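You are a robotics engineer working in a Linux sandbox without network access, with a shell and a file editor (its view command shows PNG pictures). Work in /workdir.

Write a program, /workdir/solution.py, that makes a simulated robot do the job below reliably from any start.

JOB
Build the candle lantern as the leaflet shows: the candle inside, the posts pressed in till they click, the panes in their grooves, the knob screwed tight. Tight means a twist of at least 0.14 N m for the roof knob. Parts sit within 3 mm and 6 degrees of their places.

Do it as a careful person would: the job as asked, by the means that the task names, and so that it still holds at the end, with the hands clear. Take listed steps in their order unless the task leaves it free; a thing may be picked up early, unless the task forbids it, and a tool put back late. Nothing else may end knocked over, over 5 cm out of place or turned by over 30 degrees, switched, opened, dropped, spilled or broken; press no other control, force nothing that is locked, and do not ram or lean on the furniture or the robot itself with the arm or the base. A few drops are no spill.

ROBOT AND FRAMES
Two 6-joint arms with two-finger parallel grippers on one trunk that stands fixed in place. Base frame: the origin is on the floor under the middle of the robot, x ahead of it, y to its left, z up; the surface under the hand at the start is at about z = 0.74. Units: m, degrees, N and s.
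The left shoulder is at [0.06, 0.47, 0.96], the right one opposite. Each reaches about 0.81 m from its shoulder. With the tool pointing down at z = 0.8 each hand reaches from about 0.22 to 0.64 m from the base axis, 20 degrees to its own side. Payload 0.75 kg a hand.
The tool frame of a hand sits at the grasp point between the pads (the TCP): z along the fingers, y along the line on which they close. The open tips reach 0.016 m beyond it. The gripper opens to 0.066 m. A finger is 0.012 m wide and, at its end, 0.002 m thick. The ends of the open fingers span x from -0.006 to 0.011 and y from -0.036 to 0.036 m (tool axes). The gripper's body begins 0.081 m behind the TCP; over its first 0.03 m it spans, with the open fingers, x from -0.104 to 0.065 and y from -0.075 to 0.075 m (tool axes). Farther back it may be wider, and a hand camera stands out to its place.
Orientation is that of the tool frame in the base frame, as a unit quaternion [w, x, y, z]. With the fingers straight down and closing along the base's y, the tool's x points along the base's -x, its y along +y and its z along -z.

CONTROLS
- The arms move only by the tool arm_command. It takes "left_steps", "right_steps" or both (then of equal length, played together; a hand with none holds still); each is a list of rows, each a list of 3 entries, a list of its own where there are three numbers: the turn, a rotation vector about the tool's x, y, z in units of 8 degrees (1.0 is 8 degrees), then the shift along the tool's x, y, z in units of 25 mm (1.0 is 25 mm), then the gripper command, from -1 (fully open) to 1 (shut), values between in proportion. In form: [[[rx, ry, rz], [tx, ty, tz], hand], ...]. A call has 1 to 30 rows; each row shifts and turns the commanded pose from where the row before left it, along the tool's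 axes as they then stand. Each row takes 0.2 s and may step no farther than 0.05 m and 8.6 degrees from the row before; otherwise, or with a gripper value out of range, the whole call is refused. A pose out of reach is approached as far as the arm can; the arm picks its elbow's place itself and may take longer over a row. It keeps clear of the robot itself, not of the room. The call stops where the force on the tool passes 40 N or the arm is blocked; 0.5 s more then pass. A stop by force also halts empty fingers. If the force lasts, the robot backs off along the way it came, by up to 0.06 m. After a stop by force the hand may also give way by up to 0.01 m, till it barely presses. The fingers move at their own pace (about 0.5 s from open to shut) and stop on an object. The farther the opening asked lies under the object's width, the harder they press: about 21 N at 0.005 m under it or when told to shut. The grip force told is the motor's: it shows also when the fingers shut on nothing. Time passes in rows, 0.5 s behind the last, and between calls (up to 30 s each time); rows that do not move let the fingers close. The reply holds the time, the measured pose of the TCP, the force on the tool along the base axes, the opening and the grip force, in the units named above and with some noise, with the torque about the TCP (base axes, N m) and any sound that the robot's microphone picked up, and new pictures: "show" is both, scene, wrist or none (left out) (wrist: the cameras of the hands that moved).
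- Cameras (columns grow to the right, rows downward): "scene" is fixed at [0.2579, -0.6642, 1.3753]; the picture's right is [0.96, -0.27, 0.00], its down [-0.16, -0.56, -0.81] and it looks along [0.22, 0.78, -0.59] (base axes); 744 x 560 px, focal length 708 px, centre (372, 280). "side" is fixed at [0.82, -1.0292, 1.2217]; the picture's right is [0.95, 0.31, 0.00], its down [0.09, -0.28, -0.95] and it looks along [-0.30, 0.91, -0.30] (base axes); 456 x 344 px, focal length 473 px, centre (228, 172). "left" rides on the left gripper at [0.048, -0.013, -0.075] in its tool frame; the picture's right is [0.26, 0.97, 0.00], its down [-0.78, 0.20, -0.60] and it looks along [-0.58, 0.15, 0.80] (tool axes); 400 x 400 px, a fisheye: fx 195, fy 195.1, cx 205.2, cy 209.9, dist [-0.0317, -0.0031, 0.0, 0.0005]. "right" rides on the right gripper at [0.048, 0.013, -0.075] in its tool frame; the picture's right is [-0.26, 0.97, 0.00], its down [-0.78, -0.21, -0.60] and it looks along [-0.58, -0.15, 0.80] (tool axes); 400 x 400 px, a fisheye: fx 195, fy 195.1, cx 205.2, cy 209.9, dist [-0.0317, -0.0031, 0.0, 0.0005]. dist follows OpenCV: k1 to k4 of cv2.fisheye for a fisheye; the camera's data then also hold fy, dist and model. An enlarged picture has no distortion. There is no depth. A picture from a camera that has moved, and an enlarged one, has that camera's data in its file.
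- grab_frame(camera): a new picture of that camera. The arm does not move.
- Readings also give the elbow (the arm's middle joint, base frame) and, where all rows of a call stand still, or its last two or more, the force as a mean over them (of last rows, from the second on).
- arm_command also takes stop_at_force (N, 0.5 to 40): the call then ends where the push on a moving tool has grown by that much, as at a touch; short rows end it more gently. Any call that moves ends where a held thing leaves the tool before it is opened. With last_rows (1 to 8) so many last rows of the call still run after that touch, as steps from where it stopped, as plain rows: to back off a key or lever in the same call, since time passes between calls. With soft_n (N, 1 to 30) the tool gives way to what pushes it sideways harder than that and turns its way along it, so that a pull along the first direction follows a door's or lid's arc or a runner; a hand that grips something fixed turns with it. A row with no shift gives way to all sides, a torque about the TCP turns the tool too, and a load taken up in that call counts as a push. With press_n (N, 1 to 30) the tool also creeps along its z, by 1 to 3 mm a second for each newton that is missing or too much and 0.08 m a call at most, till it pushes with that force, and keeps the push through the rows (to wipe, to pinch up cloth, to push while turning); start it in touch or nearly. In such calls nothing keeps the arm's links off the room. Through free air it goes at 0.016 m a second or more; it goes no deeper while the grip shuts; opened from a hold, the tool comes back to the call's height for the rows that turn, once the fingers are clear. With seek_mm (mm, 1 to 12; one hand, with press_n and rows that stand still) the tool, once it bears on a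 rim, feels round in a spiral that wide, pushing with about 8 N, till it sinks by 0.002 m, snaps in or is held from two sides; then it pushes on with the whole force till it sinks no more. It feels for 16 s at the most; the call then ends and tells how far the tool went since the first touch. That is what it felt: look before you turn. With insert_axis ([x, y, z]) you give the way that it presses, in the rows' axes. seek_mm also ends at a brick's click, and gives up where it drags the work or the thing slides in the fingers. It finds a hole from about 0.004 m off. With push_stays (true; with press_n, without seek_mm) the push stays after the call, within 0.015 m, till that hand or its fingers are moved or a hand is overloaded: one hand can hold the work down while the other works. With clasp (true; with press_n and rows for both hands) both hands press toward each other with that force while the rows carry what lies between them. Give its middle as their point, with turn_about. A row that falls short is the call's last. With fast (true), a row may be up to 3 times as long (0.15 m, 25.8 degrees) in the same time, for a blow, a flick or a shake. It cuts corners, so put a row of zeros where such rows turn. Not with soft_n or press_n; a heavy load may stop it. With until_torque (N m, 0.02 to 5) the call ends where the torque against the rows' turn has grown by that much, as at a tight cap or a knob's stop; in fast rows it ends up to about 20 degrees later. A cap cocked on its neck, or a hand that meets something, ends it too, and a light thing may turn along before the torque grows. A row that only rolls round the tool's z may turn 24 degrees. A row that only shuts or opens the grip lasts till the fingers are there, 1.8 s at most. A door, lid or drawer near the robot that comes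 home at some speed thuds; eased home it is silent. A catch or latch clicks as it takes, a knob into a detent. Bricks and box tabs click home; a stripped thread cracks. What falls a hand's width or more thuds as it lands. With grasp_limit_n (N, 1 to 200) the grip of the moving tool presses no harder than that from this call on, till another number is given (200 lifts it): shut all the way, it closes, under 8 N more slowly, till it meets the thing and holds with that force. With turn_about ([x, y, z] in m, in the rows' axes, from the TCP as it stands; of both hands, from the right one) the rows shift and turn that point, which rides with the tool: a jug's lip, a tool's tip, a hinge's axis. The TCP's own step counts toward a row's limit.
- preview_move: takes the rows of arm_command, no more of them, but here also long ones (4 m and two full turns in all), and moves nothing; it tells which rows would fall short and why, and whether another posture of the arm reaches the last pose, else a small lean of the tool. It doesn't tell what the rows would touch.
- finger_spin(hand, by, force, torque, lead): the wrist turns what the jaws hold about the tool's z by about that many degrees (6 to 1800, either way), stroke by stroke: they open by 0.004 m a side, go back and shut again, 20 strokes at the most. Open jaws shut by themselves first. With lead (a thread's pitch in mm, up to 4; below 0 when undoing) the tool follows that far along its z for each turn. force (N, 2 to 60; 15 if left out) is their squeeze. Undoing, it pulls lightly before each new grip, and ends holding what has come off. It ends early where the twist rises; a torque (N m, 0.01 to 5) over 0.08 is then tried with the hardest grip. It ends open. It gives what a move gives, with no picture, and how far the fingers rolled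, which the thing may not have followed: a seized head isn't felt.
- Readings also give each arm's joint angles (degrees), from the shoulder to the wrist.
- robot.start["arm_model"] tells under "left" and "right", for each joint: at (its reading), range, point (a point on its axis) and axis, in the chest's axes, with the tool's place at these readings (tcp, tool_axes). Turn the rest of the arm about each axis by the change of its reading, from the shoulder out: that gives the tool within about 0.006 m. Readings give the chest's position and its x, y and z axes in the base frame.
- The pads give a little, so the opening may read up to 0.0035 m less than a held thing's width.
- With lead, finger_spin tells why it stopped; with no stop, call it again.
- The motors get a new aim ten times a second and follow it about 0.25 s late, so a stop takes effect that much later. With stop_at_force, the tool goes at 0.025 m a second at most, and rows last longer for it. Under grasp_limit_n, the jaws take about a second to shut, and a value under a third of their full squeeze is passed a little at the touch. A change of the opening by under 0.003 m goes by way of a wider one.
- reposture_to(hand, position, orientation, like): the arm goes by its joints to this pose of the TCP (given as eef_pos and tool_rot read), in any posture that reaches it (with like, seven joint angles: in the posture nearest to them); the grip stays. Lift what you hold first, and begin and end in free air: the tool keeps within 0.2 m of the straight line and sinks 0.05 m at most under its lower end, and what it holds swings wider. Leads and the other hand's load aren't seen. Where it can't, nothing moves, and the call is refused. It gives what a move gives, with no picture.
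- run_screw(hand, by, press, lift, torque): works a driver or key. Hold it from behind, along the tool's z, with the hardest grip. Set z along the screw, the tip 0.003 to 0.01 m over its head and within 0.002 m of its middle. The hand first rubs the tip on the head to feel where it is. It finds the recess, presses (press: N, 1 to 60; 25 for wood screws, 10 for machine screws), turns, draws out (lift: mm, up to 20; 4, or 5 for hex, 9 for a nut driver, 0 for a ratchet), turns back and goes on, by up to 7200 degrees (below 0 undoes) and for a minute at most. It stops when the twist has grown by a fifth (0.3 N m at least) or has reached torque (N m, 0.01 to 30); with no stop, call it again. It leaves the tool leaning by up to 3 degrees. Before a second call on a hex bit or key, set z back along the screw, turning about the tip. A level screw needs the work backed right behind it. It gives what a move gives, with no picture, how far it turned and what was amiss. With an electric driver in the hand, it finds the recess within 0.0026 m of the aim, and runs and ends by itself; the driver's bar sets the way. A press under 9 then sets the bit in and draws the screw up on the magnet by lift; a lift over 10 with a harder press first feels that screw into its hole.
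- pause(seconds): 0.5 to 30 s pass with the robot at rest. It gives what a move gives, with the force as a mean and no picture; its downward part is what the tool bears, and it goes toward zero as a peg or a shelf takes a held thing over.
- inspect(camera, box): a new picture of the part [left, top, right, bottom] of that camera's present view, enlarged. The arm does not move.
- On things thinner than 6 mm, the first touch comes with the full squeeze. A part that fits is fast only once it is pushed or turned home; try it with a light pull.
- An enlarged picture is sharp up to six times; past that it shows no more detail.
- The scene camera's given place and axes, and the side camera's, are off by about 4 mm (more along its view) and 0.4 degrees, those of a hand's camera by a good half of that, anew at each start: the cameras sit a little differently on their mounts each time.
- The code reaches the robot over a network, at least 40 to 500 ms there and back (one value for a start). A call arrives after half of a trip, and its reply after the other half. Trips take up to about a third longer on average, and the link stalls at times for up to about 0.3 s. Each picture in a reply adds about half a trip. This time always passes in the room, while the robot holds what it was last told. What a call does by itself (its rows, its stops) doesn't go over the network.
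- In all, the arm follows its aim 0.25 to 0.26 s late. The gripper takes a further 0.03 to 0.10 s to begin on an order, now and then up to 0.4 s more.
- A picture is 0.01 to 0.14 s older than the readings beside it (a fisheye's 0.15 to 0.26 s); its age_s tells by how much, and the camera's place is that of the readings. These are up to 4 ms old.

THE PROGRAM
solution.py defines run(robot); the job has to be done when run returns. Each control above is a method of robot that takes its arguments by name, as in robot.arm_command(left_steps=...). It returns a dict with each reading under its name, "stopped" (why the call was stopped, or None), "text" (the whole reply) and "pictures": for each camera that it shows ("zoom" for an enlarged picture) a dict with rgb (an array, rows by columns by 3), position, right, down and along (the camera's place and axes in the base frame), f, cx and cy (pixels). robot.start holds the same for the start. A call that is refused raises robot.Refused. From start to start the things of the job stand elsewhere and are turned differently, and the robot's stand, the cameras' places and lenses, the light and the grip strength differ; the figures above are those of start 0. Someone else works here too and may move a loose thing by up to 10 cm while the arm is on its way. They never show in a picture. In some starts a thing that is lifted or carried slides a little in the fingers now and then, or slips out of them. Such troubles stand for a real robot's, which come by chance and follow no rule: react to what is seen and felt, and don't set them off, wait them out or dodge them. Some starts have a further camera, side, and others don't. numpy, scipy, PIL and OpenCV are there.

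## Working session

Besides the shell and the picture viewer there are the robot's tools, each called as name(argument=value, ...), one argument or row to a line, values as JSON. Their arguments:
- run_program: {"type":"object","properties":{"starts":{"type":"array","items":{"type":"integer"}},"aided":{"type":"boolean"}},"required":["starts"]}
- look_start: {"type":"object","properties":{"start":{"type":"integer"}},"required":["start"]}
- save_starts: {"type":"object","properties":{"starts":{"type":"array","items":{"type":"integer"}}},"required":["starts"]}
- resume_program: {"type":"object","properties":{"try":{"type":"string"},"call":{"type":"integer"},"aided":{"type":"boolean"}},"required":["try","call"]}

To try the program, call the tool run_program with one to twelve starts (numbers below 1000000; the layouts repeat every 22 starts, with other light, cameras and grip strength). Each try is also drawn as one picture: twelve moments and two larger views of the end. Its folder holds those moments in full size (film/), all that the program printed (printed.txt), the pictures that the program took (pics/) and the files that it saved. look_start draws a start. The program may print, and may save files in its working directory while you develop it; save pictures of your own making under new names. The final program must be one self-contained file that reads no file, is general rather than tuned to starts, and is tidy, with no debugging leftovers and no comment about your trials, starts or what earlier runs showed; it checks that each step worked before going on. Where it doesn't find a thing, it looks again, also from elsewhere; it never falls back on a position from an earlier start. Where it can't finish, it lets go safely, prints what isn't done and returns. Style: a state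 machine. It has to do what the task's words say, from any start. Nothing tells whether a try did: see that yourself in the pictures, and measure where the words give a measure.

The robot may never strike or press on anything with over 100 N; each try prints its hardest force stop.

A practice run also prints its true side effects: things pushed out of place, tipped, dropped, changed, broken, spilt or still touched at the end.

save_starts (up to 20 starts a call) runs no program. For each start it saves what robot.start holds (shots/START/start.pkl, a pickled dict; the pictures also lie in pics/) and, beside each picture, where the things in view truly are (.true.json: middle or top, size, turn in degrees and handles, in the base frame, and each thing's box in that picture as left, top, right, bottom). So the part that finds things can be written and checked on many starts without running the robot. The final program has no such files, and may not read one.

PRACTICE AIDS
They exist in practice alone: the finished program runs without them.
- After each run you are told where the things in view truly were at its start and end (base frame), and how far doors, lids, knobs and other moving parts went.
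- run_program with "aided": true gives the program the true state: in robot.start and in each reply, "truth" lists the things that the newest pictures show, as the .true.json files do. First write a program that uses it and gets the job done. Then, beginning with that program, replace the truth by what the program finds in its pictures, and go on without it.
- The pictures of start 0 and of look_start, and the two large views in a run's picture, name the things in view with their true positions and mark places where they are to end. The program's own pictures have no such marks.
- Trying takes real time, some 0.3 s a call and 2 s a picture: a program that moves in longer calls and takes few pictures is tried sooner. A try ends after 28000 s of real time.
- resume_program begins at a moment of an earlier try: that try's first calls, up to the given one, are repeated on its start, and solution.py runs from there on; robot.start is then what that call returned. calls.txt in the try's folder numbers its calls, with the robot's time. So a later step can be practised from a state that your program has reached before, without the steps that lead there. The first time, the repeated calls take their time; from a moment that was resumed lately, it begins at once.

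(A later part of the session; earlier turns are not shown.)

View /workdir/tmp/a.png

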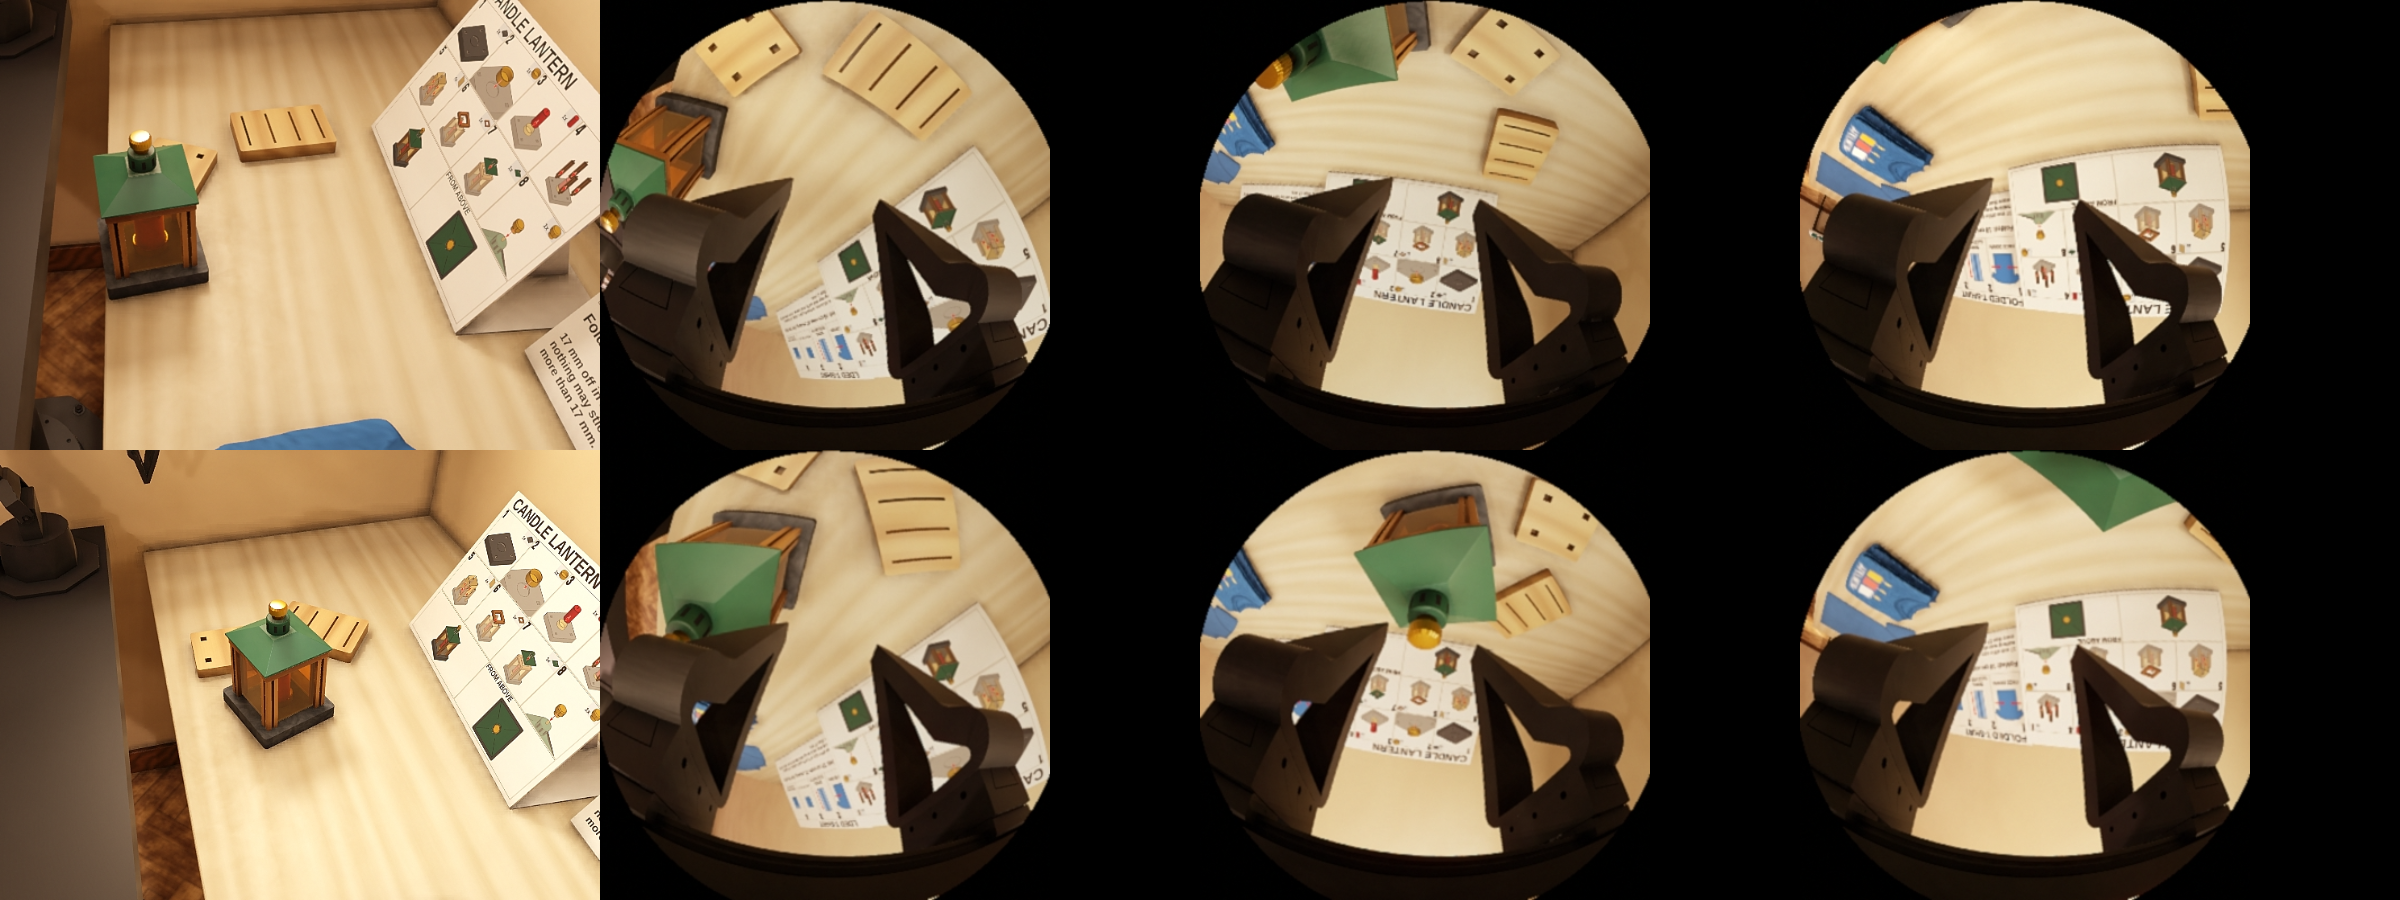

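View /workdir/tmp/b.png

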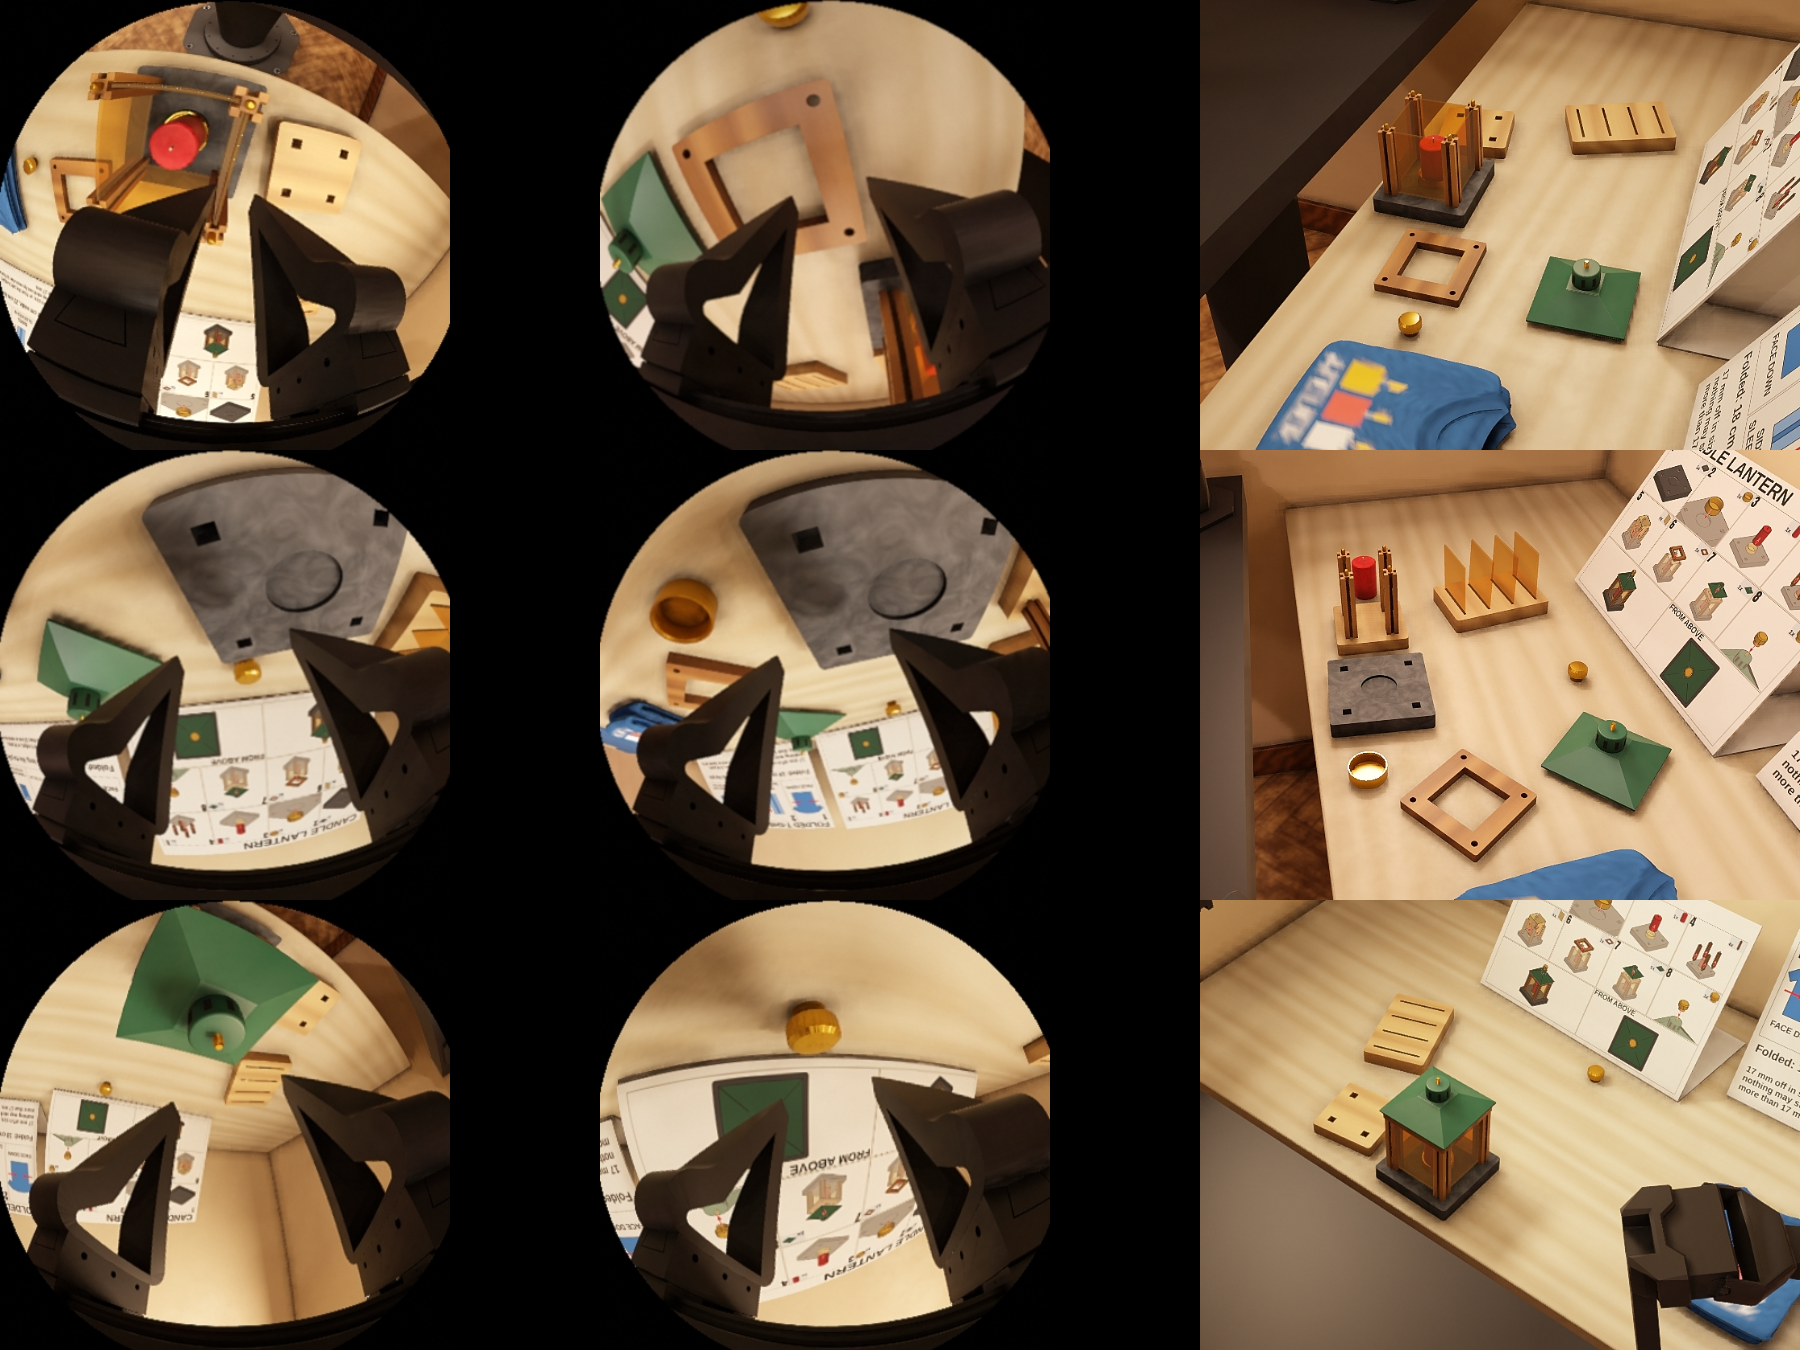

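```bash
cd /workdir && cmp solution.py runs/061_start312/solution.py && echo "identical to the tried version" && python3 -m py_compile solution.py && echo compiles && wc -l solution.py && for d in runs/061_start*; do echo "$d: $(tail -n 1 $d/printed.txt)"; done
```

```text
identical to the tried version
compiles
2513 solution.py
runs/061_start301: The lantern is built.
runs/061_start302: The lantern is built.
runs/061_start303: The lantern is built.
runs/061_start304: The lantern is built.
runs/061_start305: The lantern is built.
runs/061_start306: The lantern is built.
runs/061_start307: The lantern is built.
runs/061_start308: The lantern is built.
runs/061_start309: The lantern is built.
runs/061_start310: The lantern is built.
runs/061_start311: The lantern is built.
runs/061_start312: The lantern is built.
```

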